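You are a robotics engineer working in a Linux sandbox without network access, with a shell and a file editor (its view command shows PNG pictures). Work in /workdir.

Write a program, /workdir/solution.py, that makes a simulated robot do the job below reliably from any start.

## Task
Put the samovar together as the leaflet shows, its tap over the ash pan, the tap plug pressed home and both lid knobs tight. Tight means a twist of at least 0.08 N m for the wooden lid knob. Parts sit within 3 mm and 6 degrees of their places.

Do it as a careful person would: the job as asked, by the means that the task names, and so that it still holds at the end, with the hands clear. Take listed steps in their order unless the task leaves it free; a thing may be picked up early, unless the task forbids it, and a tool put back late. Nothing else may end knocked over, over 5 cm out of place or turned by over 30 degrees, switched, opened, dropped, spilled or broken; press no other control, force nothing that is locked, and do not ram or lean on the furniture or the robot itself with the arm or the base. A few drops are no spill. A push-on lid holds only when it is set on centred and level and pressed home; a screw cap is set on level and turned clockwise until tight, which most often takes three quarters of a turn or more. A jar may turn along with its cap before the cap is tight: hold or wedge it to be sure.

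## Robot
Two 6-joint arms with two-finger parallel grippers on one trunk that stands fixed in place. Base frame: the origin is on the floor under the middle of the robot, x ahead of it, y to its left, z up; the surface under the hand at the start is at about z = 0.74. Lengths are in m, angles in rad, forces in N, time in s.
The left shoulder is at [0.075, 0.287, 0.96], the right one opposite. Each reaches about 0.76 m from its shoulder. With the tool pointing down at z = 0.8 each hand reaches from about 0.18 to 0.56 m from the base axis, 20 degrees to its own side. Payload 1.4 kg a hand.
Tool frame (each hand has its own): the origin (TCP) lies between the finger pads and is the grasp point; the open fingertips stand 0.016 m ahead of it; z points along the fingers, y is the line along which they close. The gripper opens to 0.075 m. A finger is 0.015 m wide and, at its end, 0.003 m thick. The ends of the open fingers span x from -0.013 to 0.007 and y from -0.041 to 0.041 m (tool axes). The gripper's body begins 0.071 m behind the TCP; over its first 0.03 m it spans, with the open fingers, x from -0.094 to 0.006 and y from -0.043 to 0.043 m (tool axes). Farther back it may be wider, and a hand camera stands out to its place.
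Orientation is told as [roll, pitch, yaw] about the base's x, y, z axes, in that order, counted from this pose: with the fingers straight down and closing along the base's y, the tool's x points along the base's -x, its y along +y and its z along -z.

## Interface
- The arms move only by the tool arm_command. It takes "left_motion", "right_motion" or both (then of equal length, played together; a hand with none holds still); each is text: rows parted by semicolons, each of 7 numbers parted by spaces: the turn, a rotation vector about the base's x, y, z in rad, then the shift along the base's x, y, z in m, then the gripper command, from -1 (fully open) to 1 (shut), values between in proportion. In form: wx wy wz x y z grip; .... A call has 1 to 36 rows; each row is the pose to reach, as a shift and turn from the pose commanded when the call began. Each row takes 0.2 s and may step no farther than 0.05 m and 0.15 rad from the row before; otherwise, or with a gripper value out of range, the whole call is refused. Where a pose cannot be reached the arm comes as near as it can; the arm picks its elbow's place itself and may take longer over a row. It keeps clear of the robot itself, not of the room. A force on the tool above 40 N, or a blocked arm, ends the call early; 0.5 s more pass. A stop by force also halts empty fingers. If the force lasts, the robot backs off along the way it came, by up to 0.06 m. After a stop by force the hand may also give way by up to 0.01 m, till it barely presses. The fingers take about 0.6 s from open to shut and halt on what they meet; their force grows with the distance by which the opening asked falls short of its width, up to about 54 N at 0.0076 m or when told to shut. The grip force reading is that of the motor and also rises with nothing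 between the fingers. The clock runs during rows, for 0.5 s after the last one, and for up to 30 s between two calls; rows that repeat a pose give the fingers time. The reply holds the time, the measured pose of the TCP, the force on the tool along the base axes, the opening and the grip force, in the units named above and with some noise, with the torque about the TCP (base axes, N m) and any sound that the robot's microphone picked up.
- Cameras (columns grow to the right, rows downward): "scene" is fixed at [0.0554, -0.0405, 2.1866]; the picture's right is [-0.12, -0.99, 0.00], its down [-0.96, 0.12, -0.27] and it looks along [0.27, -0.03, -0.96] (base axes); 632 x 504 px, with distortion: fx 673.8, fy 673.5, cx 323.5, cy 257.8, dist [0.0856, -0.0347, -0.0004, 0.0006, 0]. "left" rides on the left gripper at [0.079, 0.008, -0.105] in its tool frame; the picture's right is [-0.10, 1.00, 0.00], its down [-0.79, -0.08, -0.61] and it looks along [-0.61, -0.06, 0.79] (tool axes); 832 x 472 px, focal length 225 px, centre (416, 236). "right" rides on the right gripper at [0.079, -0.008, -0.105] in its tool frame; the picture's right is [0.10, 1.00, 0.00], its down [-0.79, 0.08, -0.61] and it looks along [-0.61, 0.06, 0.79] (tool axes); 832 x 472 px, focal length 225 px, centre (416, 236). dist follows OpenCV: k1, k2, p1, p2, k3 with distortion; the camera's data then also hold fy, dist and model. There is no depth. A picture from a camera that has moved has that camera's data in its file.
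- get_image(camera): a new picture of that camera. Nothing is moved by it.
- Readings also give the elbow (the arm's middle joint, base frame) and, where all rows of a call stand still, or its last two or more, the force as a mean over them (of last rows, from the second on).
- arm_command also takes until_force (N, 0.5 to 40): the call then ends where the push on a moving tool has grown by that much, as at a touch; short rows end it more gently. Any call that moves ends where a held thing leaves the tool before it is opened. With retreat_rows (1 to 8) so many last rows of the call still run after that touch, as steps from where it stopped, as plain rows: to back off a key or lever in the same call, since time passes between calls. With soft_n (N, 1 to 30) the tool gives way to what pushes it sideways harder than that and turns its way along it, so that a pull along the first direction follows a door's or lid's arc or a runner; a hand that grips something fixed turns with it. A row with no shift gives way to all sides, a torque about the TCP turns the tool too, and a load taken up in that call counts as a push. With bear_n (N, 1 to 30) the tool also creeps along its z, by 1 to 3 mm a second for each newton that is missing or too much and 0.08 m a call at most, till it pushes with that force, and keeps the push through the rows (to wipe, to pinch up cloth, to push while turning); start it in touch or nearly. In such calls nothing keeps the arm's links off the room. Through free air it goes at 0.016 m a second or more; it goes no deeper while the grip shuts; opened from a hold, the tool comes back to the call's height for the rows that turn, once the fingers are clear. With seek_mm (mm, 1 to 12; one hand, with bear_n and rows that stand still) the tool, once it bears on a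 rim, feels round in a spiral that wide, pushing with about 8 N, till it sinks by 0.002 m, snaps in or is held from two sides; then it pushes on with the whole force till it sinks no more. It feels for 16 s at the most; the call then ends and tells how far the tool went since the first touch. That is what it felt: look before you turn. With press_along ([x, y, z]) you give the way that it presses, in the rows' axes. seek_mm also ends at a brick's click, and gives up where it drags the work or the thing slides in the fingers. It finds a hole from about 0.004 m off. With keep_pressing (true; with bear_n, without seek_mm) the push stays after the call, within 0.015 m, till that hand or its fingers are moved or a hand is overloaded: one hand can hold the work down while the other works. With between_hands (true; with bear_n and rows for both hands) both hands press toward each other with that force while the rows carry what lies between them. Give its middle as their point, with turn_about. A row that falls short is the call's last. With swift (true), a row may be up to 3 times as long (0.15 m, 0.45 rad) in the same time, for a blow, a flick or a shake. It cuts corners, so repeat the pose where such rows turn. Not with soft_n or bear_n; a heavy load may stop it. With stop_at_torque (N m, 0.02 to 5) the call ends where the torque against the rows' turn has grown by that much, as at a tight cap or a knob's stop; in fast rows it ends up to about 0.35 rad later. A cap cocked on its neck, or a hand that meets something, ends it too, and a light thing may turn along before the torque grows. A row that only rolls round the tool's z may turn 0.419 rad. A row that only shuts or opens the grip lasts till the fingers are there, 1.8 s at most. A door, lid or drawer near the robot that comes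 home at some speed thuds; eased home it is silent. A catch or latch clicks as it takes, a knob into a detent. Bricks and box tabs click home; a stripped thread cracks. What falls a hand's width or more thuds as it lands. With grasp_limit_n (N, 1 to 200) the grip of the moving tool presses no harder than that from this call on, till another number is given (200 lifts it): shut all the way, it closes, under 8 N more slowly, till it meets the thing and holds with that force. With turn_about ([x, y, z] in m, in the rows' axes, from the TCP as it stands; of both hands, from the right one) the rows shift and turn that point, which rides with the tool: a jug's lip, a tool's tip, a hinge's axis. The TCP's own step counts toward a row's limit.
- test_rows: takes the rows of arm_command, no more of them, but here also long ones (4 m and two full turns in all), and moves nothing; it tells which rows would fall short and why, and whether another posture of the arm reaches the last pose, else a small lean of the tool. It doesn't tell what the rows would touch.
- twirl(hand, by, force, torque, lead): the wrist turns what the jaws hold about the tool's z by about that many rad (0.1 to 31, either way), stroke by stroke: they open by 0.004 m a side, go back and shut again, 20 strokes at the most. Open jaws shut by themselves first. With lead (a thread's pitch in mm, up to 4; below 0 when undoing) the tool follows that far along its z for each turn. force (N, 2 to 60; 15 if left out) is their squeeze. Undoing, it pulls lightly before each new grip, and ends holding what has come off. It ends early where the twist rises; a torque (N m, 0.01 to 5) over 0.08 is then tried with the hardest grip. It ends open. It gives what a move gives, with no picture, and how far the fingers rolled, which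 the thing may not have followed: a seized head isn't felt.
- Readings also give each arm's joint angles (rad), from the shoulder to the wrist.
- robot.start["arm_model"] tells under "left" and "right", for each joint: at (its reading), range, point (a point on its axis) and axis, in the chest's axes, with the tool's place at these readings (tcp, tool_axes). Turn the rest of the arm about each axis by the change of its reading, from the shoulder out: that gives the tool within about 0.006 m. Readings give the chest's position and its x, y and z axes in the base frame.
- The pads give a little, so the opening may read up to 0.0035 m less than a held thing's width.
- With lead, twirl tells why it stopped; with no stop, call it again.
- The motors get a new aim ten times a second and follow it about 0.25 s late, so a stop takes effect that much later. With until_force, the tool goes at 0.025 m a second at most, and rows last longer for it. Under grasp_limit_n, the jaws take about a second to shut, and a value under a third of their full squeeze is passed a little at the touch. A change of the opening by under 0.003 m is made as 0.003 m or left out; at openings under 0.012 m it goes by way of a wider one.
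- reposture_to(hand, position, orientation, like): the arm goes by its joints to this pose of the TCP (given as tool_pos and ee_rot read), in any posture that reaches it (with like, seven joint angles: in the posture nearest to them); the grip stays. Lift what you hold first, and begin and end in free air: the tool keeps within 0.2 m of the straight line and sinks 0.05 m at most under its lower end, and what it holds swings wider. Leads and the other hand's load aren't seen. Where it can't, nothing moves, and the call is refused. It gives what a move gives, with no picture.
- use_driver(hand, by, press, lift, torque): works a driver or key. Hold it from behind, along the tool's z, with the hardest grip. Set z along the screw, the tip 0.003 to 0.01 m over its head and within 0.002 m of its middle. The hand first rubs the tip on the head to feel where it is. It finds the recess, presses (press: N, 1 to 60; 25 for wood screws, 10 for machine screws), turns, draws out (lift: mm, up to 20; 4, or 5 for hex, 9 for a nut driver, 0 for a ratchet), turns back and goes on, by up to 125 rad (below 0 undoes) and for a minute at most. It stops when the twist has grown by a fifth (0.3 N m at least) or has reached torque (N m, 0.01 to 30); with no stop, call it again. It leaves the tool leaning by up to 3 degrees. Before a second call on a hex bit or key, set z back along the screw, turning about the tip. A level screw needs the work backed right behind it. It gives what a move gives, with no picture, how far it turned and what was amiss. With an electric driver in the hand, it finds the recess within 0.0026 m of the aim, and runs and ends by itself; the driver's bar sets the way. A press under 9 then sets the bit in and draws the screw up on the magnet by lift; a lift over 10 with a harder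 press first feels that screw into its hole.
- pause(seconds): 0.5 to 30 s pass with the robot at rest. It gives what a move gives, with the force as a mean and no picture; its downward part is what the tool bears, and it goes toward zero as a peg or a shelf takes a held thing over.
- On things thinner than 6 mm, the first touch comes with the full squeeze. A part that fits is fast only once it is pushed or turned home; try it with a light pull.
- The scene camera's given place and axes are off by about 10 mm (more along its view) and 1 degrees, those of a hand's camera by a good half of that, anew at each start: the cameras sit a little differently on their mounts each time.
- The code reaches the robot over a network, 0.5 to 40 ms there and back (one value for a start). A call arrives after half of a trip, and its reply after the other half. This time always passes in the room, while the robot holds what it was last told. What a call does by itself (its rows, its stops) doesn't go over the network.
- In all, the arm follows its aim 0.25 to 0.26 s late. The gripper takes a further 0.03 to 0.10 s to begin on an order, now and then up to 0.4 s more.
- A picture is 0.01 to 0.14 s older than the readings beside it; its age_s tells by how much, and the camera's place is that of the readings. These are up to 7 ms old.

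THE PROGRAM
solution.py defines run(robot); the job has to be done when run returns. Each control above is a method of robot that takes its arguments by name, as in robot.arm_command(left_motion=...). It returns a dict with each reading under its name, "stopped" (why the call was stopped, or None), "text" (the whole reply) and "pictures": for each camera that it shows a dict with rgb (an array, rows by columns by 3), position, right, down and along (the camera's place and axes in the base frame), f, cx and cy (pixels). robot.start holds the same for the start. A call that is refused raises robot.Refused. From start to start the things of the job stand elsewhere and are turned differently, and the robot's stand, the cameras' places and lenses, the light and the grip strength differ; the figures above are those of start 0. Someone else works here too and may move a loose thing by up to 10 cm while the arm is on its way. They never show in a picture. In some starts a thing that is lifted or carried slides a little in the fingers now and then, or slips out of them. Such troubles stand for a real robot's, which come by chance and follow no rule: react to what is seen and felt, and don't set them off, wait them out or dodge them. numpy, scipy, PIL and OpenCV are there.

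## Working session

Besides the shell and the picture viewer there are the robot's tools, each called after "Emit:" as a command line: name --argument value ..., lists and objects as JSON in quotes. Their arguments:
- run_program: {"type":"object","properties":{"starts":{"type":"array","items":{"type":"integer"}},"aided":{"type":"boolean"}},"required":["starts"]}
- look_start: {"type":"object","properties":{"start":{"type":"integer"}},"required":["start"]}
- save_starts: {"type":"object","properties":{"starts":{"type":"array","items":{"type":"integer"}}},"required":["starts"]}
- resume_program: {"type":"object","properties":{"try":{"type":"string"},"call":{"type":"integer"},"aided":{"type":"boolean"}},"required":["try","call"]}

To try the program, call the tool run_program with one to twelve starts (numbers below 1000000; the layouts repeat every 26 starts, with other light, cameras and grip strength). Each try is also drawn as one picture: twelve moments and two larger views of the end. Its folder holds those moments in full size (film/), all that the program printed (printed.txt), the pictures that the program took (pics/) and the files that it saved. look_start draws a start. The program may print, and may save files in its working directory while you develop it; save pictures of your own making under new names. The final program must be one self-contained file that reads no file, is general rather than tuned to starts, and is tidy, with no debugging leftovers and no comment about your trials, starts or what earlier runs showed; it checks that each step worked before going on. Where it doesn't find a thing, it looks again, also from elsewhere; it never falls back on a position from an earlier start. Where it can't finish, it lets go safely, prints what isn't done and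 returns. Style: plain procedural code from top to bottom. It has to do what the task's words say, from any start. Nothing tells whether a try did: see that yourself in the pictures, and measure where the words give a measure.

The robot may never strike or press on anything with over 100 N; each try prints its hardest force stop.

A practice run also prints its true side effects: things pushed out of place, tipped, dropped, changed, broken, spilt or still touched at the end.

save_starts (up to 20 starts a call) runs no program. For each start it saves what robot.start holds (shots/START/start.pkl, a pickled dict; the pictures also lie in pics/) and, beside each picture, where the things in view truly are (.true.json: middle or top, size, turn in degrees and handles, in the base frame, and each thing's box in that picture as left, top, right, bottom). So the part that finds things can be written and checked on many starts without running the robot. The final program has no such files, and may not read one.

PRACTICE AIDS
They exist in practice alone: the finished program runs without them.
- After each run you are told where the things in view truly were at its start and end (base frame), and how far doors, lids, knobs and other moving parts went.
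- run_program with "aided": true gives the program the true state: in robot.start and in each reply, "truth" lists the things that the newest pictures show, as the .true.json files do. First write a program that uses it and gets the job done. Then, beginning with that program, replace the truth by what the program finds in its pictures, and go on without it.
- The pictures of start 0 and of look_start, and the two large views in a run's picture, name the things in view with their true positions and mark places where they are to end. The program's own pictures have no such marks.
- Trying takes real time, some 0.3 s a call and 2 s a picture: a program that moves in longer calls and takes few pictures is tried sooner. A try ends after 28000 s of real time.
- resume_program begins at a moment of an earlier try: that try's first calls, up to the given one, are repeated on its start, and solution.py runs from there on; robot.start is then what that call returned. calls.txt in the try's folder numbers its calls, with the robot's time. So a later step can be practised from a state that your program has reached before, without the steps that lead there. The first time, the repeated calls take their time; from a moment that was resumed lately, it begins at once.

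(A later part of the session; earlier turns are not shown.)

View /tmp/a.png

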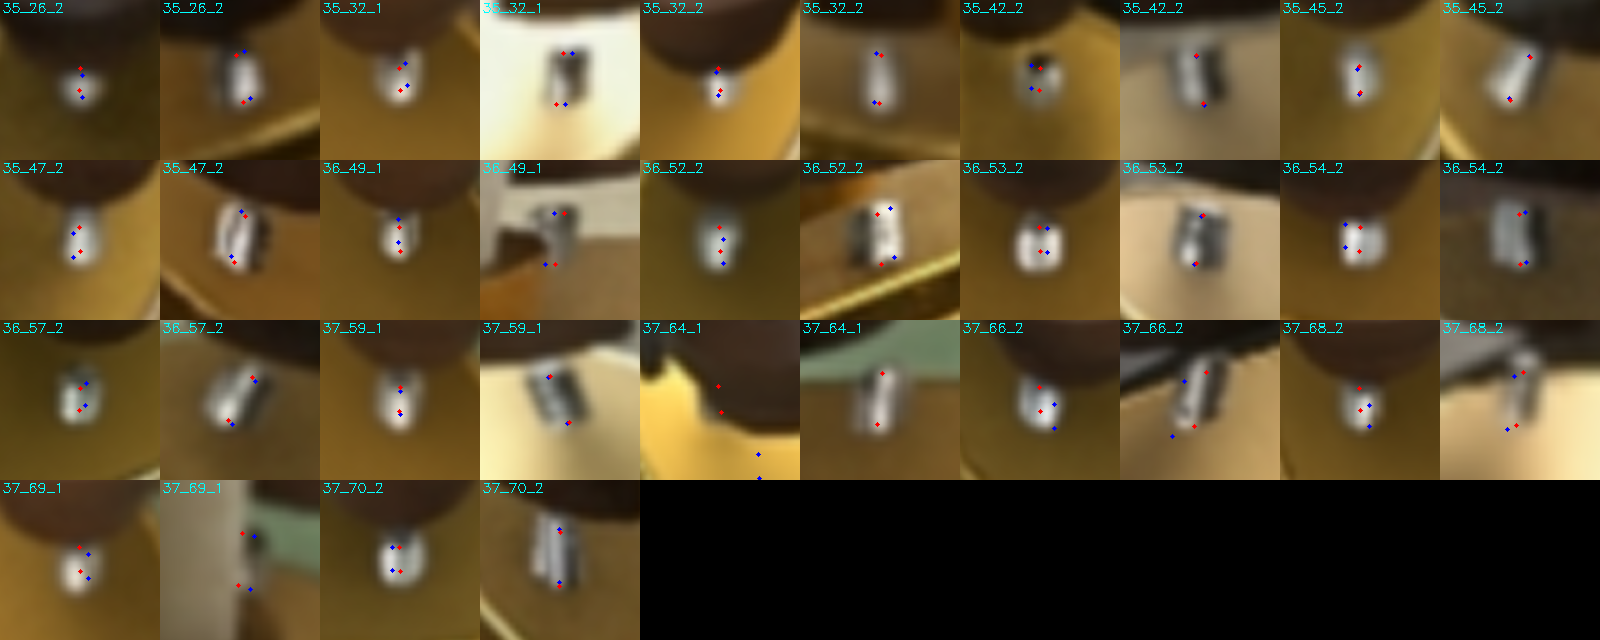

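```bash
cd /workdir/dev; ls; wc -l src/*; cat /tmp/fs.py; cat env.sh
```

```text
OB.pkl
ba0.py
ba1.py
ba2.py
bal.py
build.py
common.py
drop.py
drop1.py
dry.py
e1.py
ed.py
env.sh
ex1.py
ex2.py
ex3.py
ex4.py
exbase.py
g0.py
geo.py
h1.py
hand.pkl
harness.py
j1.py
j2.py
j3.py
j4.py
k1.py
k2.py
kdump.py
kin0.py
ks.py
kt.py
lagfit.py
lib0.py
mid.sh
mock.py
mock.sh
mv.py
n.sh
off1.py
old
ov.sh
par.json
res.sh
rp.py
rt.py
sc.py
shapes.py
sim0.py
slot.py
slot2.py
src
src_030
src_035
src_036
st.py
sv.py
t1.py
t2.py
t3.py
t4.py
t5.py
v1.py
v2.py
   152 src/a_base.py
   140 src/b_shapes.py
   137 src/c_filter.py
   268 src/d_vision.py
   164 src/e_find.py
   276 src/f_motion.py
   128 src/g_survey.py
   301 src/h_plan.py
   542 src/i_handle.py
   100 src/z_run.py
  2208 total
def find_stud(name, views):
    """Moves the estimate of the lid so that a knob's stud lies on the grey spot that it makes against the brass."""
    turns, shifts = np.mgrid[-.4:.4:201j, -.002:.002:21j].reshape(2, -1)
    moves = spin(turns) @ shift(x=shifts)
    feet = (moves @ STEPS[name].seat)[:, :3, 3]
    evidence = -PR * (np.minimum((turns / 0.018) ** 2, 4) + (shifts / 0.0007) ** 2)
    for view in views:
        T = expect(view, "lid")[0]
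        across = unit(np.cross(feet - inv(T)[:3, 3], [0, 0, 1]))
        spot = 0
        for height in np.arange(-0.006, 0.0125, 0.0015):
            line = feet + [0, 0, height] + np.multiply.outer(np.linspace(-0.0042, 0.0042, 12), across)
            yellow = sample(view.fine, project(apply(T, line))) * view.gain @ [0.5, 0.5, -1]
            bands = np.maximum(yellow, 0).reshape(4, 3, -1).mean(1) + 15
            spot += np.sqrt(np.maximum(1 - bands[1:3] / bands[::3], 0).prod(0))
        evidence += spot / max(spot.max(), 1.5)
        MX.append(spot.max())
    S.offset["lid"] = S.offset["lid"] @ moves[evidence.argmax()]
    return np.degrees(turns[evidence.argmax()]), shifts[evidence.argmax()] * 1000, evidence.max()*100,evidence[abs(turns-turns[evidence.argmax()])>.08].max()*100
PR=.03;MX=[]
export OMP_NUM_THREADS=1 OPENBLAS_NUM_THREADS=1 PYTHONPATH=$PYTHONPATH:/workdir/dev
```

```bash
cd /workdir/dev; cat src/i_handle.py
```

```text
# ---------------------------------------------------------------- picking up and putting down

def line_to(hand, T, pace=0.04):
    """Rows that take the tool straight to a pose nearby."""
    now = where(hand)
    shares = np.linspace(0, 1, 6)[1:, None]
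    poses = pose(rot(shares * rvec(T @ inv(now))) @ now[:3, :3], now[:3, 3] + shares * (T - now)[:3, 3])
    return glide([S.arm[hand].q, *np.clip(joints_for(hand, poses), LOWEST + 0.02, HIGHEST - 0.02)], pace)


def centre_in_jaws(hand, name, way):
    """Tells the filter that the shut jaws have centred and squared a part."""
    T = inv(where(hand)) @ where(name)
    across, heading = T[1, :3], np.cross(way.T[:3, 1], [0, 0, 1])
    H = np.array([[*across, *np.cross(way.point, across)], [0, 0, 0, *np.cross([0, 0, 1], across)], [0, 0, 0, *np.cross(heading, across)]])
    miss = -np.array([apply(T, way.point[None])[0, 1], across[2], across @ heading])
    constrain(name, hand, H, miss, [0.0004, 0.012, 0.012 if way.flat else 1])


def loosen(name, slip, pitch):
    """A held part may have slid along the pads and turned between them."""
    lever = adjoint(inv(S.offset[name]) @ PADS)
    S.P[SLOT[name], SLOT[name]] += lever @ np.diag([slip, slip / 5, slip, pitch / 5, pitch, pitch / 5]) ** 2 @ lever.T


def follow_slide(views, name):
    """Goes with a part that has plainly slid down between the fingers, or turned there as a heavy one may.

    Lesser slides are left to a watching camera.
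    """
    drive = S.drive[S.parent[name]]
    swings = STEPS[name].mass > 0.07 or S.attempt > 2

    def rate(offset):
        S.offset[name] = offset
        fits = [fit_part(view, name, *expect(view, name)[:2]) for view in views]
        return sum(f.score * (1 - 0.005 * f.surprise ** 2) for f in fits if f)

    for _ in range(3):
        before, held_fast = (S.x.copy(), S.P.copy(), dict(S.offset)), rate(S.offset[name])
        loosen(name, 0.0008 if held_fast > 0.3 * len(views) else 0.004, 0.025 if swings else 0.003)
        doubt(name, [0, 0, 0.003, 0, 0, 0])
        if swings:
            pitches = np.radians(np.arange(-20, 21, 4))
            candidates = PADS @ spin(pitches, (0, 1, 0)) @ inv(PADS) @ S.offset[name]
            S.offset[name] = candidates[np.argmax([rate(candidate) for candidate in candidates] - 0.3 * np.abs(pitches))]
        for view in views:
            track(view, [name])
        T = inv(before[2][name]) @ S.offset[name]; note("slide", name, held_fast, rate(S.offset[name]), drive.margin, T[:3, 3] * 1000, np.degrees(rvec(T)))  # DEV
        risen = ((where(name) @ drive.way.T - where(S.parent[name])) @ PADS)[2, 3]
        if risen > 0.0018 or rate(S.offset[name]) < max(held_fast + drive.margin, 0.33 * len(views)):
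            S.x, S.P, S.offset = before
            break
        drive.margin = 0.04
    for view in views[:-1]:
        loosen(name, 0.0002, 0.012 if swings and drive.margin < 0.1 else 0.004)
        track(view, [name])


def check_hold(hand, *cameras):
    """Takes pictures and makes sure of the part in a hand."""
    name, way = held_by(hand), S.drive[hand].way
    if S.arm[hand].opening < 0.6 * way.width:
        raise Trouble(f"the {name} slipped out")
    seen = look(*cameras, hand)
    follow_slide([S.view[camera] for camera in (*cameras, hand)], name)
    note("hold", name, S.arm[hand].opening * 1000, (way.T @ S.offset[name])[:3, 3] * 1000, np.degrees(rvec(way.T @ S.offset[name])), "tilt", np.degrees(tilt_of(where(name))), "z", (where(name)[2, 3] - TABLE) * 1000, "mass", S.drive[hand].mass)  # DEV
    return seen


def finger_room(name):
    """How much wider than a part the fingers open; the boiler leaves little room by the plug and the knobs."""
    return 0.008 if name in ("plug", *KNOBS) and is_on(name) else 0.022


def shut(hand, name):
    set_grip(hand, 0)
    note("grip", name, S.arm[hand].opening * 1000, S.drive[hand].way.width * 1000, DEV.last[hand + "_grasp_force"])  # DEV
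    if not -0.0045 < S.arm[hand].opening - S.drive[hand].way.width < 0.003 or S.arm[hand].opening < 0.0005:
        raise Trouble(f"the fingers missed the {name}")


def take_hold(hand, name, way):
    """Brings the fingers round a part and shuts them."""
    drive, over = S.drive[hand], way.top - way.low
    planned = squared(where(name))
    drive.opening, drive.way, drive.margin = min(way.width + finger_room(name), OPEN), way, 0.125
    travel(hand, joints_for(hand, shift(z=max(over + 0.02, RISE)) @ planned @ way.T))
    if S.parent[name] == "table":
        doubt(name, [0.002, 0.002, 0, 0, 0, 0.04])
    else:
        unsettle(S.parent[name], 0.001, 0.06 if name in KNOBS else 0.01)
    if not look(hand).get(name) or norm((where(name) - planned)[:3, 3]) > 0.015:
        S.missed[name] = 2
        raise Trouble(f"the {name} is not where it was")
    for height, slack in (over + 0.006, min(0.003, (drive.opening - way.width) / 5)), (0, 0.0015):
        follow(hand, line_to(hand, shift(z=height) @ squared(where(name)) @ way.T), free=height > 0)
        look(hand)
        if S.missed[name] and S.parent[name] in ("table", "block"):
            S.missed[name] = 2
            raise Trouble(f"the {name} has been moved")
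        for _ in range(3):
            if not steer(hand, where(hand) @ PADS, shift(z=height) @ squared(where(name)) @ way.T @ PADS,
                         [slack, slack, 0.003 if height else 0.0015, 0.02, 0.02, 0.05], free=height > 0):
                break
    shut(hand, name)


def haul(hand, name):
    """The shift along the table after which the firebox is near enough for an arm to lift it."""
    outward = where(name)[:2, 3] - [0.06, 0.3 * SIDE[hand]]
    return unit(outward) * (0.565 - norm(outward)) * (name == "firebox" and norm(outward) > 0.585)


def pick(hand, name, way):
    drive = S.drive[hand]
    park(OTHER[hand])
    take_hold(hand, name, way)
    doubt(name, [0.001, 0.001, 0.0003, 0.012, 0.012, 0.03])
    centre_in_jaws(hand, name, way)
    look(hand)
    if S.missed[name] or norm((where(name) @ way.T @ PADS - where(hand) @ PADS)[:2, 3]) > 0.005:
        raise Trouble(f"the {name} moved as the fingers shut")
    hand_over(name, hand)
    drive.mass, drive.lag_doubt[12], drive.lag_doubt[:, 12] = STEPS[name].mass, 0, 0
    drive.lag_doubt[12, 12] = (0.12 * STEPS[name].mass) ** 2
    if haul(hand, name).any():
        follow(hand, line_to(hand, shift(*haul(hand, name)) @ where(hand), 0.02), carry=0.5, free=False)
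    follow(hand, line_to(hand, shift(z=RISE) @ where(hand), 0.025), carry=1)
    check_hold(hand)


def bear(hand, force):
    """Stops carrying, and presses down with this force where the hand is."""
    return follow(hand, [S.arm[hand].q] * 3, carry=0, push=(0, 0, -force), free=False)


def open_and_leave(hand, room):
    way = S.drive[hand].way
    bear(hand, 0)
    set_grip(hand, max(way.width, S.arm[hand].opening) + room)
    follow(hand, line_to(hand, shift(z=way.top - way.low + 0.018) @ where(hand)))


def set_on_table(name):
    T = where(name)
    declare(name, "table", shift(*T[:2, 3], TABLE) @ spin(yaw_of(T)), standing(0.003, 0.05))


def put_down(hand, name, spot):
    travel(hand, joints_for(hand, shift(z=RISE) @ spot @ inv(S.offset[name])))
    check_hold(hand)
    follow(hand, line_to(hand, shift(z=0.008) @ spot @ inv(S.offset[name])))
    steer(hand, where(name), shift(z=0.008) @ spot, [0.005, 0.005, 0.004, 0.03, 0.03, 0.06])
    path = line_to(hand, shift(z=spot[2, 3] - 0.003 - where(name)[2, 3]) @ where(hand), 0.012)
    follow(hand, path, carry=np.linspace(1, 0.7, len(path)), free=False)
    note("down", name, (where(name)[2, 3] - TABLE) * 1000, np.degrees(tilt_of(where(name))))  # DEV
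    if where(name)[2, 3] > spot[2, 3] + 0.01:
        follow(hand, line_to(hand, shift(z=RISE) @ where(hand), 0.025), carry=1, free=False)
        raise Trouble(f"the {name} does not get down to the table")
    bear(hand, 1)
    set_on_table(name)
    open_and_leave(hand, 0.02)
    if tilt_of(spot) > 0.3 or not look(hand).get(name):
        rise(hand)
        find_again(name)


def lay_down(hand, name):
    """Puts what a hand holds on a free spot of the table."""
    park(OTHER[hand])
    spots, costs, q = lay_costs(hand, name, inv(S.offset[name]))
    best = np.argsort(costs + 0.5 * np.abs(norm(q - S.arm[hand].q, axis=1) - 0.3 * S.attempt))[:80]
    if not np.isfinite(costs).any():
        raise Trouble(f"there is no room to put the {name} down")
    put_down(hand, name, spots[best[np.argmax(clearance(hand, q[best], OPEN, ["table"]) > 0.0025)]])


# ---------------------------------------------------------------- fitting the parts together

def nearest_seat(name):
    """A part's seat, turned as near to the part as its symmetry allows."""
    seat = seat_of(name)
    turn = yaw_of(inv(seat) @ where(name))
    return seat @ spin(turn - wrap(turn, SHAPES[name].period or 1e-6))


def off_seat(name):
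    return inv(nearest_seat(name)) @ where(name)


def line_to_seat(hand, name, offset, pace=0.02):
    return line_to(hand, nearest_seat(name) @ offset @ inv(S.offset[name]), pace)


def set_in_seat(name):
    step, play = STEPS[name], 0.0001 if name in KNOBS else 0.001
    turn = wrap(yaw_of(inv(where(step.parent)) @ where(name)), SHAPES[name].period or 1e-6)
    declare(name, step.parent, step.seat @ spin(turn), [play, play, .002, .015, .015, .03])


def settle(name):
    """Tells the filter that a part sits level at the height of its seat."""
    T = off_seat(name)
    constrain(name, S.parent[name], np.eye(6)[2:5], -np.r_[T[2, 3], rvec(T)[:2]], [0.0001, 0.002, 0.002])


def unsettle(name, shifted=0.0005, turned=0.01):
    """A part and those under it may have moved a little in their seats."""
    if name != "table":
        doubt(name, [shifted, shifted, 0.0001, 0.001, 0.001, turned])
        unsettle(S.parent[name], shifted / 2, turned / 2)


def enter(hand, name, watchers, aside=np.eye(4)):
    """Lines a part up just before its seat and takes it in by one joint alone, which keeps its way true."""
    step, joint = STEPS[name], int(name != "pan")
    for _ in range(6):
        entry = nearest_seat(name) @ way_out(name, step.depth) @ aside
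        out = entry[:3, :3] @ way_out(name, 1)[:3, 3]
        q = joints_for(hand, entry @ inv(S.offset[name]))
        sweep = jacobian(hand, q, (entry @ step.mouth)[:3, 3])[:3, joint]
        inward = -np.eye(6)[joint] / (out @ sweep)
        wanted = tool_at(S.arm[hand], q - 0.005 * inward) @ S.offset[name]
        if not steer(hand, where(name) @ step.mouth, wanted @ step.mouth, [0.0009] * 3 + [0.025, 0.025, 0.03], 0.0025 * inward):
            break
        check_hold(hand, *watchers)
    versus(name, step.parent)  # DEV
    gap = out @ ((where(name) - entry) @ step.mouth)[:3, 3]
    follow(hand, glide([S.arm[hand].q, S.arm[hand].q + (gap + (0.005 if joint else 0.007)) * inward], 0.012), free=False)
    note("entered", off_seat(name)[:3, 3] * 1000)  # DEV


def check_firebox(seen):
    if seen.get("firebox") is False and "boiler" not in S.done:
        S.missed["firebox"] = 2
        raise Trouble("the firebox has been moved")


def lifts_lid(hand, watchers, hung):
    """Tells whether the lid still has the pose hung against the hand, rather than sitting on the boiler."""
    lead, offset = 0, S.offset["lid"]
    for view in map(picture, (*watchers, hand)):
        for sign, S.offset["lid"] in (1, inv(where("boiler")) @ where(hand) @ hung), (-1, offset):
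            fitted = fit_part(view, "lid", *expect(view, "lid")[:2])
            lead += sign * fitted.score * (1 - 0.005 * fitted.surprise ** 2) if fitted else 0
            note("pull", view.arm.hand, sign, fitted and (round(fitted.score, 2), round(fitted.surprise, 1)), (S.offset["lid"] - offset)[:3, 3] * 1000)  # DEV
    return lead > 0


def lower_in(hand, name, watchers):
    step = STEPS[name]
    for _ in range(4):
        enter(hand, name, watchers)
        x, y = (inv(nearest_seat(name)) @ where("lid"))[:2, 3] / 2 if name == "crown" else (0, 0)  # it rests on the lid
        follow(hand, line_to_seat(hand, name, shift(x, y, -0.002), 0.015), free=False)
        bear(hand, 3)
        unsettle(step.parent)
        look(*watchers, hand)
        versus(name, step.parent)  # DEV
        if off_seat(name)[2, 3] < max(0.5 * step.depth, 0.0042) and norm(off_seat(name)[:2, 3]) < 0.008:
            return
        down, hung = where(hand), inv(where(hand)) @ where(step.parent)
        follow(hand, line_to_seat(hand, name, shift(z=step.depth + (0.015 if name in KNOBS else 0.008))), carry=1, free=False)
        if name in KNOBS and lifts_lid(hand, watchers, hung):  # so the thread has caught
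            follow(hand, line_to(hand, shift(z=-0.003) @ down, 0.012), free=False)
            bear(hand, 3)
            unsettle("lid", 0.001, 0.03)
            return
        S.drive[hand].margin = 0.06
        check_firebox(check_hold(hand, *watchers))
    raise Trouble(f"the {name} does not go in")


def slide_in(hand, name, watchers):
    def push_to(y, z, force):
        follow(hand, line_to_seat(hand, name, shift(0, y, z)), free=False, push=force * seat_of(name)[:3, 1])
        unsettle("firebox", 0.002, 0.025)
        check_firebox(look(*watchers, hand))
        versus(name, "firebox")  # DEV
        return off_seat(name)[1, 3] > y - 0.01

    for x, z in np.array([(0, 2.5), (0, 4.2), (0, 0.8), (1.8, 2.5), (-1.8, 2.5)]) / 1000:
        enter(hand, name, watchers, shift(x, 0, z))
        if push_to(-0.082, 0.002, 0.7) and push_to(-0.06, 0.002, 0.7) and push_to(-0.004, 0.001, 0) and push_to(0.003, 0, 1.5):
            if off_seat(name)[1, 3] > -0.004:
                return
        follow(hand, line_to_seat(hand, name, shift(y=-0.108, z=0.002)), free=False)
        S.drive[hand].margin = 0.06
        check_firebox(check_hold(hand, *watchers))
    raise Trouble("the pan does not go in")


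def press_plug(hand):
    """Presses the plug home while the other hand holds the boiler down by its far rim."""
    if S.drive[hand].way.width > 0.01 or abs(S.drive[hand].way.slant) > 0.6:
        raise Trouble("the plug has to be held by its faces, from above, to be pressed")
    helper = OTHER[hand]
    q = joints_for(helper, where("boiler") @ np.array([way.T for way in RIM_GRASPS]))
    costs = (awkwardness(q) + [0.5 * way.slant + 15 * abs((way.T @ PADS)[0, 3]) for way in RIM_GRASPS]
             + 100 * np.maximum(0.05 - arm_gap(helper, *arm_balls(helper, q, 0.025), S.arm[hand].q), 0))
    note("rim", costs.min(), costs.argmin(), arm_gap(helper, *arm_balls(helper, q, 0.025), S.arm[hand].q)[costs.argmin()] * 1000)  # DEV
    take_hold(helper, "boiler", RIM_GRASPS[costs.argmin()])
    for who, force in (helper, 8), (hand, 15), (helper, 19), (hand, 26), (hand, 35), (hand, 15), (helper, 8), (hand, 3):
        if force < 30 or not S.snapped:
            bear(who, force)
            note("press", who, force, off_seat("plug")[:3, 3] * 1000, DEV.last[who + "_force"], S.snapped)  # DEV
    open_and_leave(helper, 0.02)
    if not S.snapped:
        raise Trouble("the plug did not snap home")


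def stroke_range(hand, name, start):
    """The clockwise turns between which the hand can swing round a knob."""
    turns = start + np.arange(-42, 43) * 0.1
    low, high = (over_knob(hand, where(name)[:3, 3], turns, lift) for lift in (0, 0.021))
    free = ((leeway(low) > 0.09) & (leeway(high) > 0.04) & (high[:, 2] > -1.15) & (np.abs(low[42, 5] + turns - start) < np.pi)
            & (shelf_gap(*arm_balls(hand, low, 0.035)) > 0.03))
    free = np.r_[np.cumprod(free[41::-1])[::-1], 1, np.cumprod(free[43:])] > 0
    ends = turns[free & (clearance(hand, low, 0.035, [name, "lid"]) > 0.004)]
    return ends.min(initial=start), ends.max(initial=start)


def screw(hand, name):
    """Turns a knob down its stud, stroke by stroke, till the wrist feels far more twist than while it ran freely.

    The knob drags the lid round a little, which the arm holds back.
    """
    park(OTHER[hand])
    lid, stud = shift(*where("lid")[:3, 3]) @ spin(yaw_of(nearest_seat("lid"))), STEPS[name].seat[:3, 3]
    turn, drag = -yaw_of(where(hand) @ DOWN), -yaw_of(off_seat("lid"))
    first, last = stroke_range(hand, name, turn)
    note("range", np.degrees([first, turn, last]))  # DEV
    while S.turned[name] < 2 * FREE_TURN and last - first > 0.25:
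        if turn > last - 0.1:
            set_grip(hand, 0.031)
            path = over_knob(hand, where(name)[:3, 3], np.r_[turn, np.linspace(turn, first, 16)], np.r_[0.01, [0.021] * 16])
            follow(hand, [*glide([S.arm[hand].q, *path[:2]], 0.04), *glide(path[1:], 0.125)])
            unsettle("lid", 0.001, 0.05)
            doubt(name, [0, 0, 0.0012, 0, 0, 0])
            look(hand)
            turn, drag = first, -yaw_of(inv(lid) @ where("lid"))
            set_grip(hand, 0.035)
            follow(hand, glide([S.arm[hand].q, *over_knob(hand, where(name)[:3, 3], turn, np.array([0.015, 0]))], 0.03))
            note("regrip", (where(hand) @ PADS - where(name))[:3, 3] * 1000); versus("lid", "boiler")  # DEV
            shut(hand, name)
        near_end = S.turned[name] > FREE_TURN - 0.1
        swing = min(last - turn, 0.16 if near_end else FREE_TURN - S.turned[name])
        shares = np.linspace(0, 1, int(swing / 0.2) + 2)[1:]
        path = over_knob(hand, apply(lid @ spin(drag * (shares - 1)), stud[None])[:, 0], turn + swing * shares)
        S.turned[name] += swing
        reply = follow(hand, glide([S.arm[hand].q, *path], 0.11), push=(0, 0, -3.5 if near_end else -1.5), free=False)
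        S.twists[name].append(reply[hand + "_wrist_torque"][2])
        turn, before = turn + swing, drag
        drag = -np.arctan((inv(lid) @ where(hand) @ PADS)[1, 3] / stud[0])
        S.offset["lid"] = S.offset["lid"] @ spin(before - drag)
        note("stroke", np.degrees(S.turned[name]), np.degrees(drag), (path[-1, 5] - S.arm[hand].q[5]) * 1000, DEV.last[hand + "_wrist_torque"][2]); tell(name, "lid", "boiler", camera=hand)  # DEV
        if np.mean(S.twists[name][-2:]) - np.median(S.twists[name][:12]) > (0.12 if drag > 0.17 else 0.18):
            unsettle("lid", 0.0015, 0.07)
            return
    raise Trouble(f"the {name} does not get tight")


def post_watcher(hand, name):
    """Brings the free hand's camera to where it sees a part go in. Gives the hands that watch."""
    step = STEPS[name]
    mouth = shift(0, -0.06, 0.02) if name == "pan" else shift(z=step.depth) @ step.mouth
    size = {"pan": 0.035, "boiler": 0.045}.get(name, np.clip(S.drive[hand].way.width / 2, 0.016, 0.03))
    busy = joints_for(hand, shift(z=[0, 0.04]) @ nearest_seat(name) @ inv(S.offset[name]))
    goal = vantage(OTHER[hand], (seat_of(name) @ mouth)[:3, 3], size, 0.19, 0.35,
                   [camera_frame(S.arm[hand])[0][:3, 3]], busy=busy)
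    take_post(OTHER[hand], goal)
    return [] if goal is None else [OTHER[hand]]


def make_fast(hand, name):
    """Presses or screws a part that is in its seat, where that is called for, and lets go of it."""
    if name == "pan" and off_seat(name)[1, 3] < -0.002:
        follow(hand, line_to(hand, seat_of(name) @ shift(y=0.003) @ S.drive[hand].way.T), free=False, push=1.5 * seat_of(name)[:3, 1])
        doubt(name, [0, 0.005, 0, 0, 0, 0])
    if name == "plug":
        press_plug(hand)
    if name in KNOBS:
        screw(hand, name)
    S.fast.add(name)
    open_and_leave(hand, min(finger_room(name), 0.016))


def assemble(hand, name, seat):
    step, lift = STEPS[name], name == "pan"
    travel(hand, joints_for(hand, seat @ way_out(name, step.depth + 0.02) @ shift(z=0.01 * lift) @ inv(S.offset[name])))
    check_hold(hand)
    watchers = post_watcher(hand, name)
    check_hold(hand, *watchers)
    follow(hand, line_to_seat(hand, name, way_out(name, step.depth + 0.007) @ shift(z=0.002 * lift), 0.025))
    check_firebox(check_hold(hand, *watchers))
    (slide_in if name == "pan" else lower_in)(hand, name, watchers)
    set_in_seat(name)
    make_fast(hand, name)


def look_over(name, sideways=False):
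    """Looks at the samovar, at the height of a part, from its front and its back, or else from its sides.

    Tells which parts are seen in place.
    """
    target = np.r_[where("firebox")[:2, 3], apply(where(name), SHAPES[name].middle)[0, 2]]
    for hand in sorted(SIDE, key=lambda hand: norm(where(hand)[:3, 3] - target)):
        goal = vantage(hand, target, 0.075, 0.24, 0.55, [target + S.site[:3, int(sideways)]])
        take_post(hand, goal)
    unsettle(name, 0.001)
    seen = look(*SIDE)
    for other in ["firebox"] if name == "firebox" else filter(is_on, TURNABLE):
        turn = best_turn(other, [(view, expect(view, other)[0]) for view in S.view.values()],
                         np.radians(np.arange(-45, 46)))
        S.offset[other] = S.offset[other] @ spin(turn)
        doubt(other, standing(0, 0.015))
    for view in S.view.values():
        seen.update({other: True for other, there in track(view, ["firebox", *filter(is_on, STEPS)]).items() if there})
    note("unseen", [other for other in STEPS if is_on(other) and not seen.get(other)])  # DEV
    for other in filter(is_on, STEPS): versus(other, STEPS[other].parent)  # DEV
    return seen


def way_in_seat(name):
    """The hand and the grasp for a part that is on the samovar."""
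    costs = [both_costs(name, T, True) for T in (squared(where(name)), nearest_seat(name))]
    total = np.array([costs[0][hand] + costs[1][hand] for hand in SIDE])
    if total.min() == np.inf:
        raise Trouble(f"no hand can get at the {name}")
    return list(SIDE)[total.min(1).argmin()], STEPS[name].ways[total.min(0).argmin()]


def refit(name):
    """Takes a part that is on the samovar, but not as it should be, and fits it anew."""
    hand, way = way_in_seat(name)
    if name in ("pan", "plug", *KNOBS):
        park(OTHER[hand])
        take_hold(hand, name, way)
        make_fast(hand, name)
    else:
        pick(hand, name, way)
        assemble(hand, name, nearest_seat(name))


def true_up(name):
    """Turns a part back in its seat where it has been dragged round."""
    for attempt in range(4):
        if abs(yaw_of(off_seat(name))) < min(0.04 + 0.01 * (attempt + S.attempt), 0.085):
            return
        note("askew", name, np.degrees(yaw_of(off_seat(name))))  # DEV
        hand, way = way_in_seat(name)
        park(OTHER[hand])
        take_hold(hand, name, way)
        hand_over(name, hand)
        try:
            for _ in range(3):
                turn = -yaw_of(off_seat(name))
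                if abs(turn) > 0.015:
                    follow(hand, line_to_seat(hand, name, spin(0.012 * np.sign(turn)), 0.03), carry=0, free=False)
        finally:
            set_in_seat(name)
            settle(name)
        open_and_leave(hand, 0.014)
        look_over(name)
    raise Trouble(f"the {name} stays askew")


def sits(name):
    T = off_seat(name)
    if name == "firebox":
        return norm(T[:3, 3]) < 0.012 + 0.005 * S.attempt and abs(yaw_of(T)) < 0.12
    return norm(T[:2, 3]) < 0.004 and T[2, 3] < 0.003 and tilt_of(T) < 0.07


def see_in_place(name):
    if not any(look_over(name, sideways).get(name) for sideways in (False, True)):
        set_on_table(name)
        S.missed[name] = 2
        raise Trouble(f"the {name} is not seen in its place")


def verify(name):
    """Makes sure that a part is in its place, and that none under it has been turned."""
    note("placed", name)  # DEV
    if name in ("firebox", *KNOBS, "teapot", "cap") or not (look(*SIDE).get(name) and sits(name)):
        see_in_place(name)
    versus(name, STEPS[name].parent)  # DEV
    if not sits(name):
        S.fast.discard(name)
        raise Trouble(f"the {name} does not sit right")
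    settle(name)
    if name == "firebox":
        S.site = squared(where(name))
    for other in filter(is_on, reversed(TURNABLE)):
        if other == name or not is_on("crown") or abs(yaw_of(off_seat(other))) > 0.1:
            true_up(other)


def make_room(name):
    """Gives up a try at a part that no hand can move, after clearing away the loose part that hems it in most."""
    S.missed[name], points = 2, apply(where(name), SHAPES[name].points)
    gaps = {other: gap_to(other, points).min() - SHAPES[other].height / 2
            for other in loose_parts() if other != "plug" and S.missed[other] < 2}
    if S.attempt % 2 and min(gaps.values(), default=1) < 0.06:
        move_once(min(gaps, key=gaps.get), aside=True)
    raise Trouble(f"no hand could get at the {name} and bring it to its place")


def move_once(name, aside=False):
    """Takes a part to its place, or to a spot from which it gets there. True in the first case."""
    S.focus = name
    if tilt_of(where(name)) > TIPPED:
        hand, way, seat = plan_righting(name)
        S.failed.append((hand, way))
        pick(hand, name, way)
        S.failed = []
        if seat is None:
            lay_down(hand, name)
        else:
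            assemble(hand, name, seat)
        return seat is not None
    for _ in range(12):
        hand, way, place, final = plan(name, aside)
        S.failed.append((hand, way))
        if not meets_body(hand, [where(name) @ way.T, place @ way.T]):
            break
    for other in loose_parts() if haul(hand, name).any() else ():
        hauled = shift(*haul(hand, name))
        if min(gap_to(name, apply(inv(hauled) @ where(other), SHAPES[other].points)).min(),
               room_around(*arm_balls(hand, joints_for(hand, hauled @ where(name) @ way.T), OPEN), [other])) < 0.01:
            move_once(other, aside=True)
            return False
    pick(hand, name, way)
    if final and name != "firebox":
        assemble(hand, name, place)
    else:
        put_down(hand, name, place)
    S.failed = []
    return final
```

```bash
cd /workdir/dev; cat src/z_run.py
```

```text
def begin(robot):
    S.robot = robot
    S.x, S.P = np.zeros(6 * len(KEYS)), np.zeros((6 * len(KEYS), 6 * len(KEYS)))
    S.parent, S.offset, S.mount, S.gain, S.drive, S.arm, S.view = {}, {}, {}, {}, {}, {}, {}
    S.fast, S.snapped, S.turned, S.twists = set(), False, dict.fromkeys(KNOBS, 0), {knob: [] for knob in KNOBS}
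    S.edge, S.dice = 0.16, np.random.default_rng(0)
    S.done, S.seat_costs, S.focus, S.missed = [], {}, None, dict.fromkeys(SHAPES, 0)
    for hand in SIDE:
        for kind, spread in ARM_DOUBT.items():
            doubt((hand, kind), spread)
        S.drive[hand] = SimpleNamespace(opening=OPEN, carry=0.0, mass=0.0, friction=np.zeros(6), lag_doubt=0.003 ** 2 * np.eye(13))
        reset_aim(hand, read_pose(robot.start, hand), 0.001)
        S.arm[hand] = read_arm(robot.start, hand)
    for hand in SIDE:
        make_view(hand, robot.start["pictures"][hand]["rgb"])


def free_hand(hand):
    """After trouble: puts down what a hand carries, and lets go of what stands by itself."""
    name, drive = held_by(hand), S.drive[hand]
    if name in KNOBS and "lid" in S.done and norm(off_seat(name)[:3, 3]) < 0.005:
        set_in_seat(name)
    elif name and S.arm[hand].opening < 0.6 * drive.way.width:
        near = name != "firebox" and norm(off_seat(name)[:2, 3]) < 0.01
        (set_in_seat if near else set_on_table)(name)
        S.missed[name] = 2
    elif name:
        if name != "firebox" and norm(off_seat(name)[:3, 3]) < STEPS[name].depth + 0.02:
            follow(hand, line_to_seat(hand, name, way_out(name, STEPS[name].depth + 0.025)), carry=1, free=False)
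        lay_down(hand, name)
    if drive.opening == 0:
        open_and_leave(hand, 0.008)


def restore_firebox():
    """Finds the firebox if it has been pushed off, and brings it back to the site."""
    if S.missed["firebox"] > 1:
        yaw = yaw_of(where("firebox"))
        find_again("firebox")
        turn = yaw - yaw_of(where("firebox"))
        S.offset["firebox"] = S.offset["firebox"] @ spin(turn - wrap(turn, np.pi / 2))
    for _ in range(2):
        if norm(off_seat("firebox")[:3, 3]) > 0.02 or abs(yaw_of(off_seat("firebox"))) > 0.2:
            move_once("firebox")


def persist(name, aside=False):
    """Sees one step through, or gets a part out of the way, with new tries after trouble."""
    S.focus = name  # DEV
    S.failed = []
    checkpoint(name)  # DEV
    for S.attempt in range(12):
        S.focus = name
        try:
            if S.parent[name] in SIDE and name == "plug" and 0.002 < S.arm[S.parent[name]].opening < 0.01:
                declare(name, S.parent[name], inv(S.drive[S.parent[name]].way.T), [.001, .0004, .002, .01, .02, .01])
                assemble(S.parent[name], name, nearest_seat(name))  # it cannot stand on the table
            for hand in SIDE:
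                free_hand(hand)
                if S.attempt and where(hand)[0, 3] > 0.22:
                    rise(hand)
            for other in SHAPES:
                if S.missed[other] > 1 and not is_on(other) and other not in S.done:
                    find_again(other)
            if name in ("pan", "grate", "boiler") and "firebox" in S.done and not is_on(name):
                restore_firebox()
            if is_on(name) and name not in S.fast:
                see_in_place(name)
                refit(name)
            if not is_on(name) and not move_once(name, aside) and not aside:
                continue
            if not aside:
                verify(name)
            return
        except Trouble as trouble:
            print(f"Trying again, since {trouble}.")
            note("TROUBLE", trouble)  # DEV
            DEV.troubles = getattr(DEV, "troubles", 0) + 1; assert DEV.troubles < 7  # DEV
    raise Trouble(f"the {name} could not be put in its place")


def run(robot):
    begin(robot)
    try:
        survey()
        compare()  # DEV
        for name in choose_site():
            persist(name, aside=True)
        for name in list(STEPS)[len(S.done):]:
            persist(name)
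            S.done.append(name)
    except Trouble as trouble:
        print(f"Stopping, since {trouble}. Not done:", ", ".join(name for name in STEPS if name not in S.done))
    for step, hand in product((free_hand, park), SIDE):
        try:
            step(hand)
        except Trouble as trouble:
            print(f"The {hand} hand is not clear, since {trouble}.")
```

```bash
cd /workdir/dev; cat src/e_find.py; cat kt.py; cat /tmp/g.py
```

```text
# ---------------------------------------------------------------- finding the parts

GRID = np.mgrid[0.14:0.88:0.003, -0.68:0.72:0.003].transpose(1, 2, 0)
# The tilts (degrees) at which a part that has fallen over comes to rest: about its x or, below zero, about its y.
RESTS = {"grate": (144, 180), "plug": (94, -78), "knob 1": (82, 180), "knob 2": (82, 180), "crown": (80, 180),
         "teapot": (50, 120, 180), "strainer": (79, 180), "cap": (138, 180)}


def standing(across, turn, wobble=0.002):
    """The doubt about a part that rests on something level."""
    return [across, across, 0.0002 + wobble / 80, wobble, wobble, turn]


def grounded(name, T):
    """Turns of a part about its middle, each at the height at which it then rests on a top at z = 0."""
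    points = SHAPES[name].edges[:, :3]
    T = T @ shift(z=-SHAPES[name].height / 2)
    return shift(z=points[:, 2].min() - apply(T, points)[..., 2].min(-1)) @ T


def disc_sum(image, radius):
    reach = int(radius / 3)
    return cv2.filter2D(image, -1, np.float32(np.hypot(*np.mgrid[-reach:reach + 1, -reach:reach + 1]) <= radius / 3))


def tone_map(views, tone, height):
    """How much each place of the grid, at this height over the table, shows a tone, and how well it is seen."""
    total, weight = np.zeros((2, *GRID.shape[:2]), np.float32)
    for view in views:
        p = apply(inv(camera_frame(view.arm)[0]), np.insert(GRID, 2, TABLE + height / 1000, 2))
        uv = project(p)
        sharpness = in_sight(view, uv) / np.maximum(np.einsum("...i,...i", p, p), 0.08) ** 2
        total += sharpness * likeness(view, uv, TONE[tone])
        weight += sharpness
    return total / (weight + 0.5), weight / (weight + 0.5)


def find_edge(views):
    """How far ahead of the robot the table begins."""
    green, seen = tone_map(views, "table", 0)
    rows = (green - 0.4 * seen - 0.01)[GRID[:, 0, 0] < 0.34][:, np.abs(GRID[0, :, 1]) < 0.4]
    return GRID[np.cumsum(rows.sum(1)).argmin() + 1, 0, 0]


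def blobs(views, tone, radius, height):
    """Places on the table with a patch of this tone and size, the likeliest first."""
    patch = tone_map(views, tone, height)[0] * (GRID[..., 0] > S.edge - 0.005)
    inner, outer = (disc_sum(patch, r) for r in (radius, 1.35 * radius + 6))
    score = (inner - 0.8 * (outer - inner)) / (np.pi * radius ** 2 / 9)
    peaks = (score == cv2.dilate(score, np.ones((11, 11)))) & (score > 0.1)
    return GRID[peaks][np.argsort(-score[peaks])]


def gap_to(name, points):
    """How far points are from the bulk of a part."""
    p = apply(inv(where(name)), points)[..., None, :]
    bulk = SHAPES[name].bulk
    aside = norm(np.maximum(np.abs(p[..., :2] - bulk[:, 2:4]) - bulk[:, 4:], 0), axis=-1) - bulk[:, 0]
    above = np.maximum(p[..., 2] - bulk[:, 1], -p[..., 2])
    return (np.hypot(np.maximum(aside, 0), np.maximum(above, 0)) + np.minimum(np.maximum(aside, above), 0)).min(-1)


def slot_turn(fits):
    """The quarter turn of the firebox that brings its slot, darker than the wall beside it, to the front."""
    turns, evidence = np.radians([0, 90, -90, 180]), np.array([0.01, 0, 0, 0])
    x, z = np.mgrid[-.052:.052:53j, .025:.035:6j].reshape(2, -1)
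    for (view, T), (i, turn) in product(fits, enumerate(turns)):
        points = apply(T @ spin(turn), np.c_[x, np.full(len(x), -0.06), z])
        facing = unit(points.mean(0)) @ (T @ spin(turn))[:3, 1]
        shown = in_sight(view, project(points)) & (cast(neighbours(view, "firebox", T), points)[0] > 1)
        if facing > 0.15 and shown.mean() > 0.75:
            light = np.log((sample(view.fine, project(points)) * view.gain).mean(1) + 10)
            darker = np.percentile(light[shown & (np.abs(x) > 0.037)], 25) - np.percentile(light[shown & (np.abs(x) < 0.031)], 15)
            evidence[i] += min(facing, 0.6) * (np.clip(darker, 0, 0.6) - 0.2)
    note("turn", "slot", evidence * 10)  # DEV
    return turns[evidence.argmax()]


def best_turn(name, fits, turns=None):
    """The turn about its own axis with which a part, and any knobs on it, go best with these pictures and poses."""
    if name == "firebox":
        return slot_turn(fits)
    period = SHAPES[name].period
    if turns is None:
        turns = np.arange(0, period, period / 72)
    marks = {name: np.eye(4), **{knob: S.offset[knob] for knob in KNOBS if S.parent.get(knob) == name}}
    evidence = np.zeros(len(turns))
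    for (view, T), (mark, offset) in product(fits, marks.items()):
        others = neighbours(view, mark, T @ offset)
        for i, U in enumerate(T @ spin(turns) @ offset):
            edges, step, weight = outline(view, SHAPES[mark], U, others)
            uv, normal, _ = edge_pixels(edges, U)
            evidence[i] += (edge_offsets(view, uv, normal, step, 1.0)[1] - np.where(step.any(1), 0.25, 0.1)) @ weight
    note("turn", name, np.degrees(turns[evidence.argmax()]), evidence.max() - evidence[np.abs(turns).argmin()], np.sort(evidence[(evidence >= np.roll(evidence, 1)) & (evidence >= np.roll(evidence, -1))] - evidence.max())[::-1][1:4])  # DEV
    return wrap(turns[(evidence - np.abs(wrap(turns, period))).argmax()], period)


def examine(views, name, T, spread):
    """Fits a part near T in the pictures that show that place best. Gives a score, the pose and the fits."""
    cameras = [camera_frame(view.arm)[0] for view in views]
    worth = np.array([colour_match(view, name, inv(C) @ T)[1] ** 2 / max(norm((C - T)[:3, 3]), 0.25)
                      for view, C in zip(views, cameras)])
    scores, fits = [], []
    for i in np.argsort(-worth)[:5]:
        if worth[i] > max(0.8, 0.5 * worth.max()):
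            declare(name, "table", T, spread)
            fitted = fit_part(views[i], name, *expect(views[i], name)[:2])
            del S.parent[name]
            if fitted:
                scores.append(fitted.score * colour_match(views[i], name, fitted.T)[0])
                fits.append((views[i], fitted.T))
                if scores[-1] == max(scores):
                    found = cameras[i] @ fitted.T
                    T = shift(*found[:2, 3], T[2, 3]) @ spin(yaw_of(found @ inv(T))) @ pose(T[:3, :3])
    return np.mean(scores or 0), T, fits


def match(views, name, T, least):
    """The best fit of a part that rests near T with that tilt, facing any way."""
    form, leans = SHAPES[name], TIPPED < tilt_of(T) < 3
    wobble = 0.06 if leans else 0.002
    score, best, fits = examine(views, name, T, standing(0.004 + form.radius / 12, 0.001))
    if fits and (leans or name in ("firebox", "pan", "plug")):
        middle = shift(*apply(T, form.middle)[0])
        turns = spin(np.arange(0, np.pi / 2 if name == "firebox" else 2 * np.pi, np.pi / 12))
        tries = [examine([fits[0][0]], name, U, standing(0.008, 0.1, wobble))
                 for U in middle @ turns @ inv(middle) @ T @ shift(y=-form.bulk[0, 3])]
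        tries.sort(key=lambda t: -t[0])
        score, best, fits = max((examine(views, name, t[1], standing(0.004, 0.05, wobble)) for t in tries[:3]), key=lambda t: t[0])
    if form.period and name not in ("pan", "plug") and score > least / 2:
        score, best, fits = examine(views, name, best @ spin(best_turn(name, fits)), standing(0.004, 0.05, wobble))
    note("find", name, T[:2, 3] * 100, best[:2, 3] * 100, "tilt %.0f toward %.0f" % (np.degrees(tilt_of(best)), np.degrees(np.arctan2(best[1, 2], best[0, 2]))), score, len(fits))  # DEV
    return score, best, fits


def find(views, name, least, fallen=False):
    """Searches pictures for a part that stands on the table, or may have fallen over, and declares it if it is there."""
    form = SHAPES[name]
    known = dict(S.parent), dict(S.offset)
    S.parent = {other: parent for other, parent in S.parent.items() if not rides_on(other, name)}
    found = [(0, None, None)]
    for tilt in 0, *RESTS.get(name, ()) * fallen:
        rest = grounded(name, spin(np.radians(tilt), (tilt >= 0, tilt < 0, 0)))
        tone, radius, height = form.blob
        if name == "plug" and not tilt:
            poses = [where("block") @ shift(z=0.004)] if "block" in S.parent else []
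        else:
            poses = [shift(*xy, TABLE) @ rest
                     for xy in blobs(views, tone, radius, 1200 * apply(rest, form.middle)[0, 2] if tilt else height)
                     if all(gap_to(other, np.array([[*xy, TABLE + 0.003]]))[0] > 0.003 for other in S.parent)]
        for rank, T in enumerate(poses[:3 if tilt else 8]):
            if rank < (1 if tilt else 3) or max(f[0] for f in found) < 0.45:
                found.append(match(views, name, T, least))
    score, T, fits = max(found, key=lambda f: f[0])
    S.parent, S.offset = known
    if score > least:
        S.missed[name] = 0
        if name == "plug" and tilt_of(T) < TIPPED:
            declare(name, "block", shift(z=0.004) @ spin(yaw_of(inv(where("block")) @ T)), [.0004, .0004, .0003, .015, .015, .2])
        else:
            declare(name, "table", T, standing(0.004, 0.05, 0.06 if TIPPED < tilt_of(T) < 3 else 0.002))
    return score > least


exec(open('rp.py').read())
load();DEV.replay=1;DEV.out=open(NOTES,'w')
def cases(i=-1,pat='*'):
    for f in sorted(glob.glob('/tmp/kn/%s.pkl'%pat)):
        kn,shots=pickle.load(open(f,'rb'));n,hand,st,vs,DEV.truth=shots[i]
        vars(S).update(pickle.loads(st))
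        S.view={h:SimpleNamespace(**{**v,'fine':v['fine'].astype('f4'),'soft':cv2.GaussianBlur(v['fine'].astype('f4'),(0,0),3)}) for h,v in vs.items()}
        yield f[8:-4],kn,hand
def err(kn):
    P=true_pose(true_of('lid'));P=P@spin(np.pi*(abs(wrap(yaw_of(P)-yaw_of(where('lid'))))>1.57))
    return ((inv(where('lid'))@where(kn))-(inv(P)@true_pose(true_of(kn))))[:3,3]*1000
exec(open('kt.py').read());exec(open('/tmp/fs.py').read())
own={tag:S.view[hand] for tag,kn,hand in cases(0)}
ims=[];E=[];F=[];R=[]
for tag,kn,hand in cases():
    e=err(kn);E.append(e);views=[own[tag],S.view[OTHER[hand]]];old=seat_of(kn);r=np.array(find_stud(kn,views));f=err(kn);F.append(f);R.append(r)
    if norm((f-e)[:2])>.8 or norm(f[:2])>1.6:
        print(tag,e,f,r)
        for v in views:
            C=inv(camera_frame(v.arm)[0]);T=C@seat_of(kn);pts=np.array([[0,0,.003],[0,0,0],[0,0,.0062]]);p=project(apply(T,pts));s=160/(FOCAL*.02/T[2,3])
            im=cv2.warpAffine(np.clip(v.fine,0,255).astype('u1'),np.c_[np.eye(2)*s,79.5-s*p[0]],(160,160),flags=cv2.INTER_CUBIC)
            for u in (project(apply(C@old,pts))[1:]-p[0])*s+79.5: cv2.circle(im,tuple(np.round(u).astype(int).tolist()),2,(0,0,255),-1)
            for u in (p[1:]-p[0])*s+79.5: cv2.circle(im,tuple(np.round(u).astype(int).tolist()),2,(255,0,0),-1)
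            im=im[::-1,::-1].copy();cv2.putText(im,tag[1:],(2,12),0,.45,(0,255,255),1);ims.append(im)
mosaic(ims[:40],10);E=np.array(E);F=np.array(F);R=np.array(R);ok=norm(E,axis=1)<6;print(E[ok].mean(0),E[ok].std(0).round(2).tolist(),F.mean(0),F.std(0).round(2).tolist(),np.sort(R[:,2])[:6],np.sort(R[:,3])[-6:])
print(np.sort(MX[::2])[[0,1,2,3,30,-1]],np.sort(MX[1::2])[[0,1,2,3,30,-1]])
```

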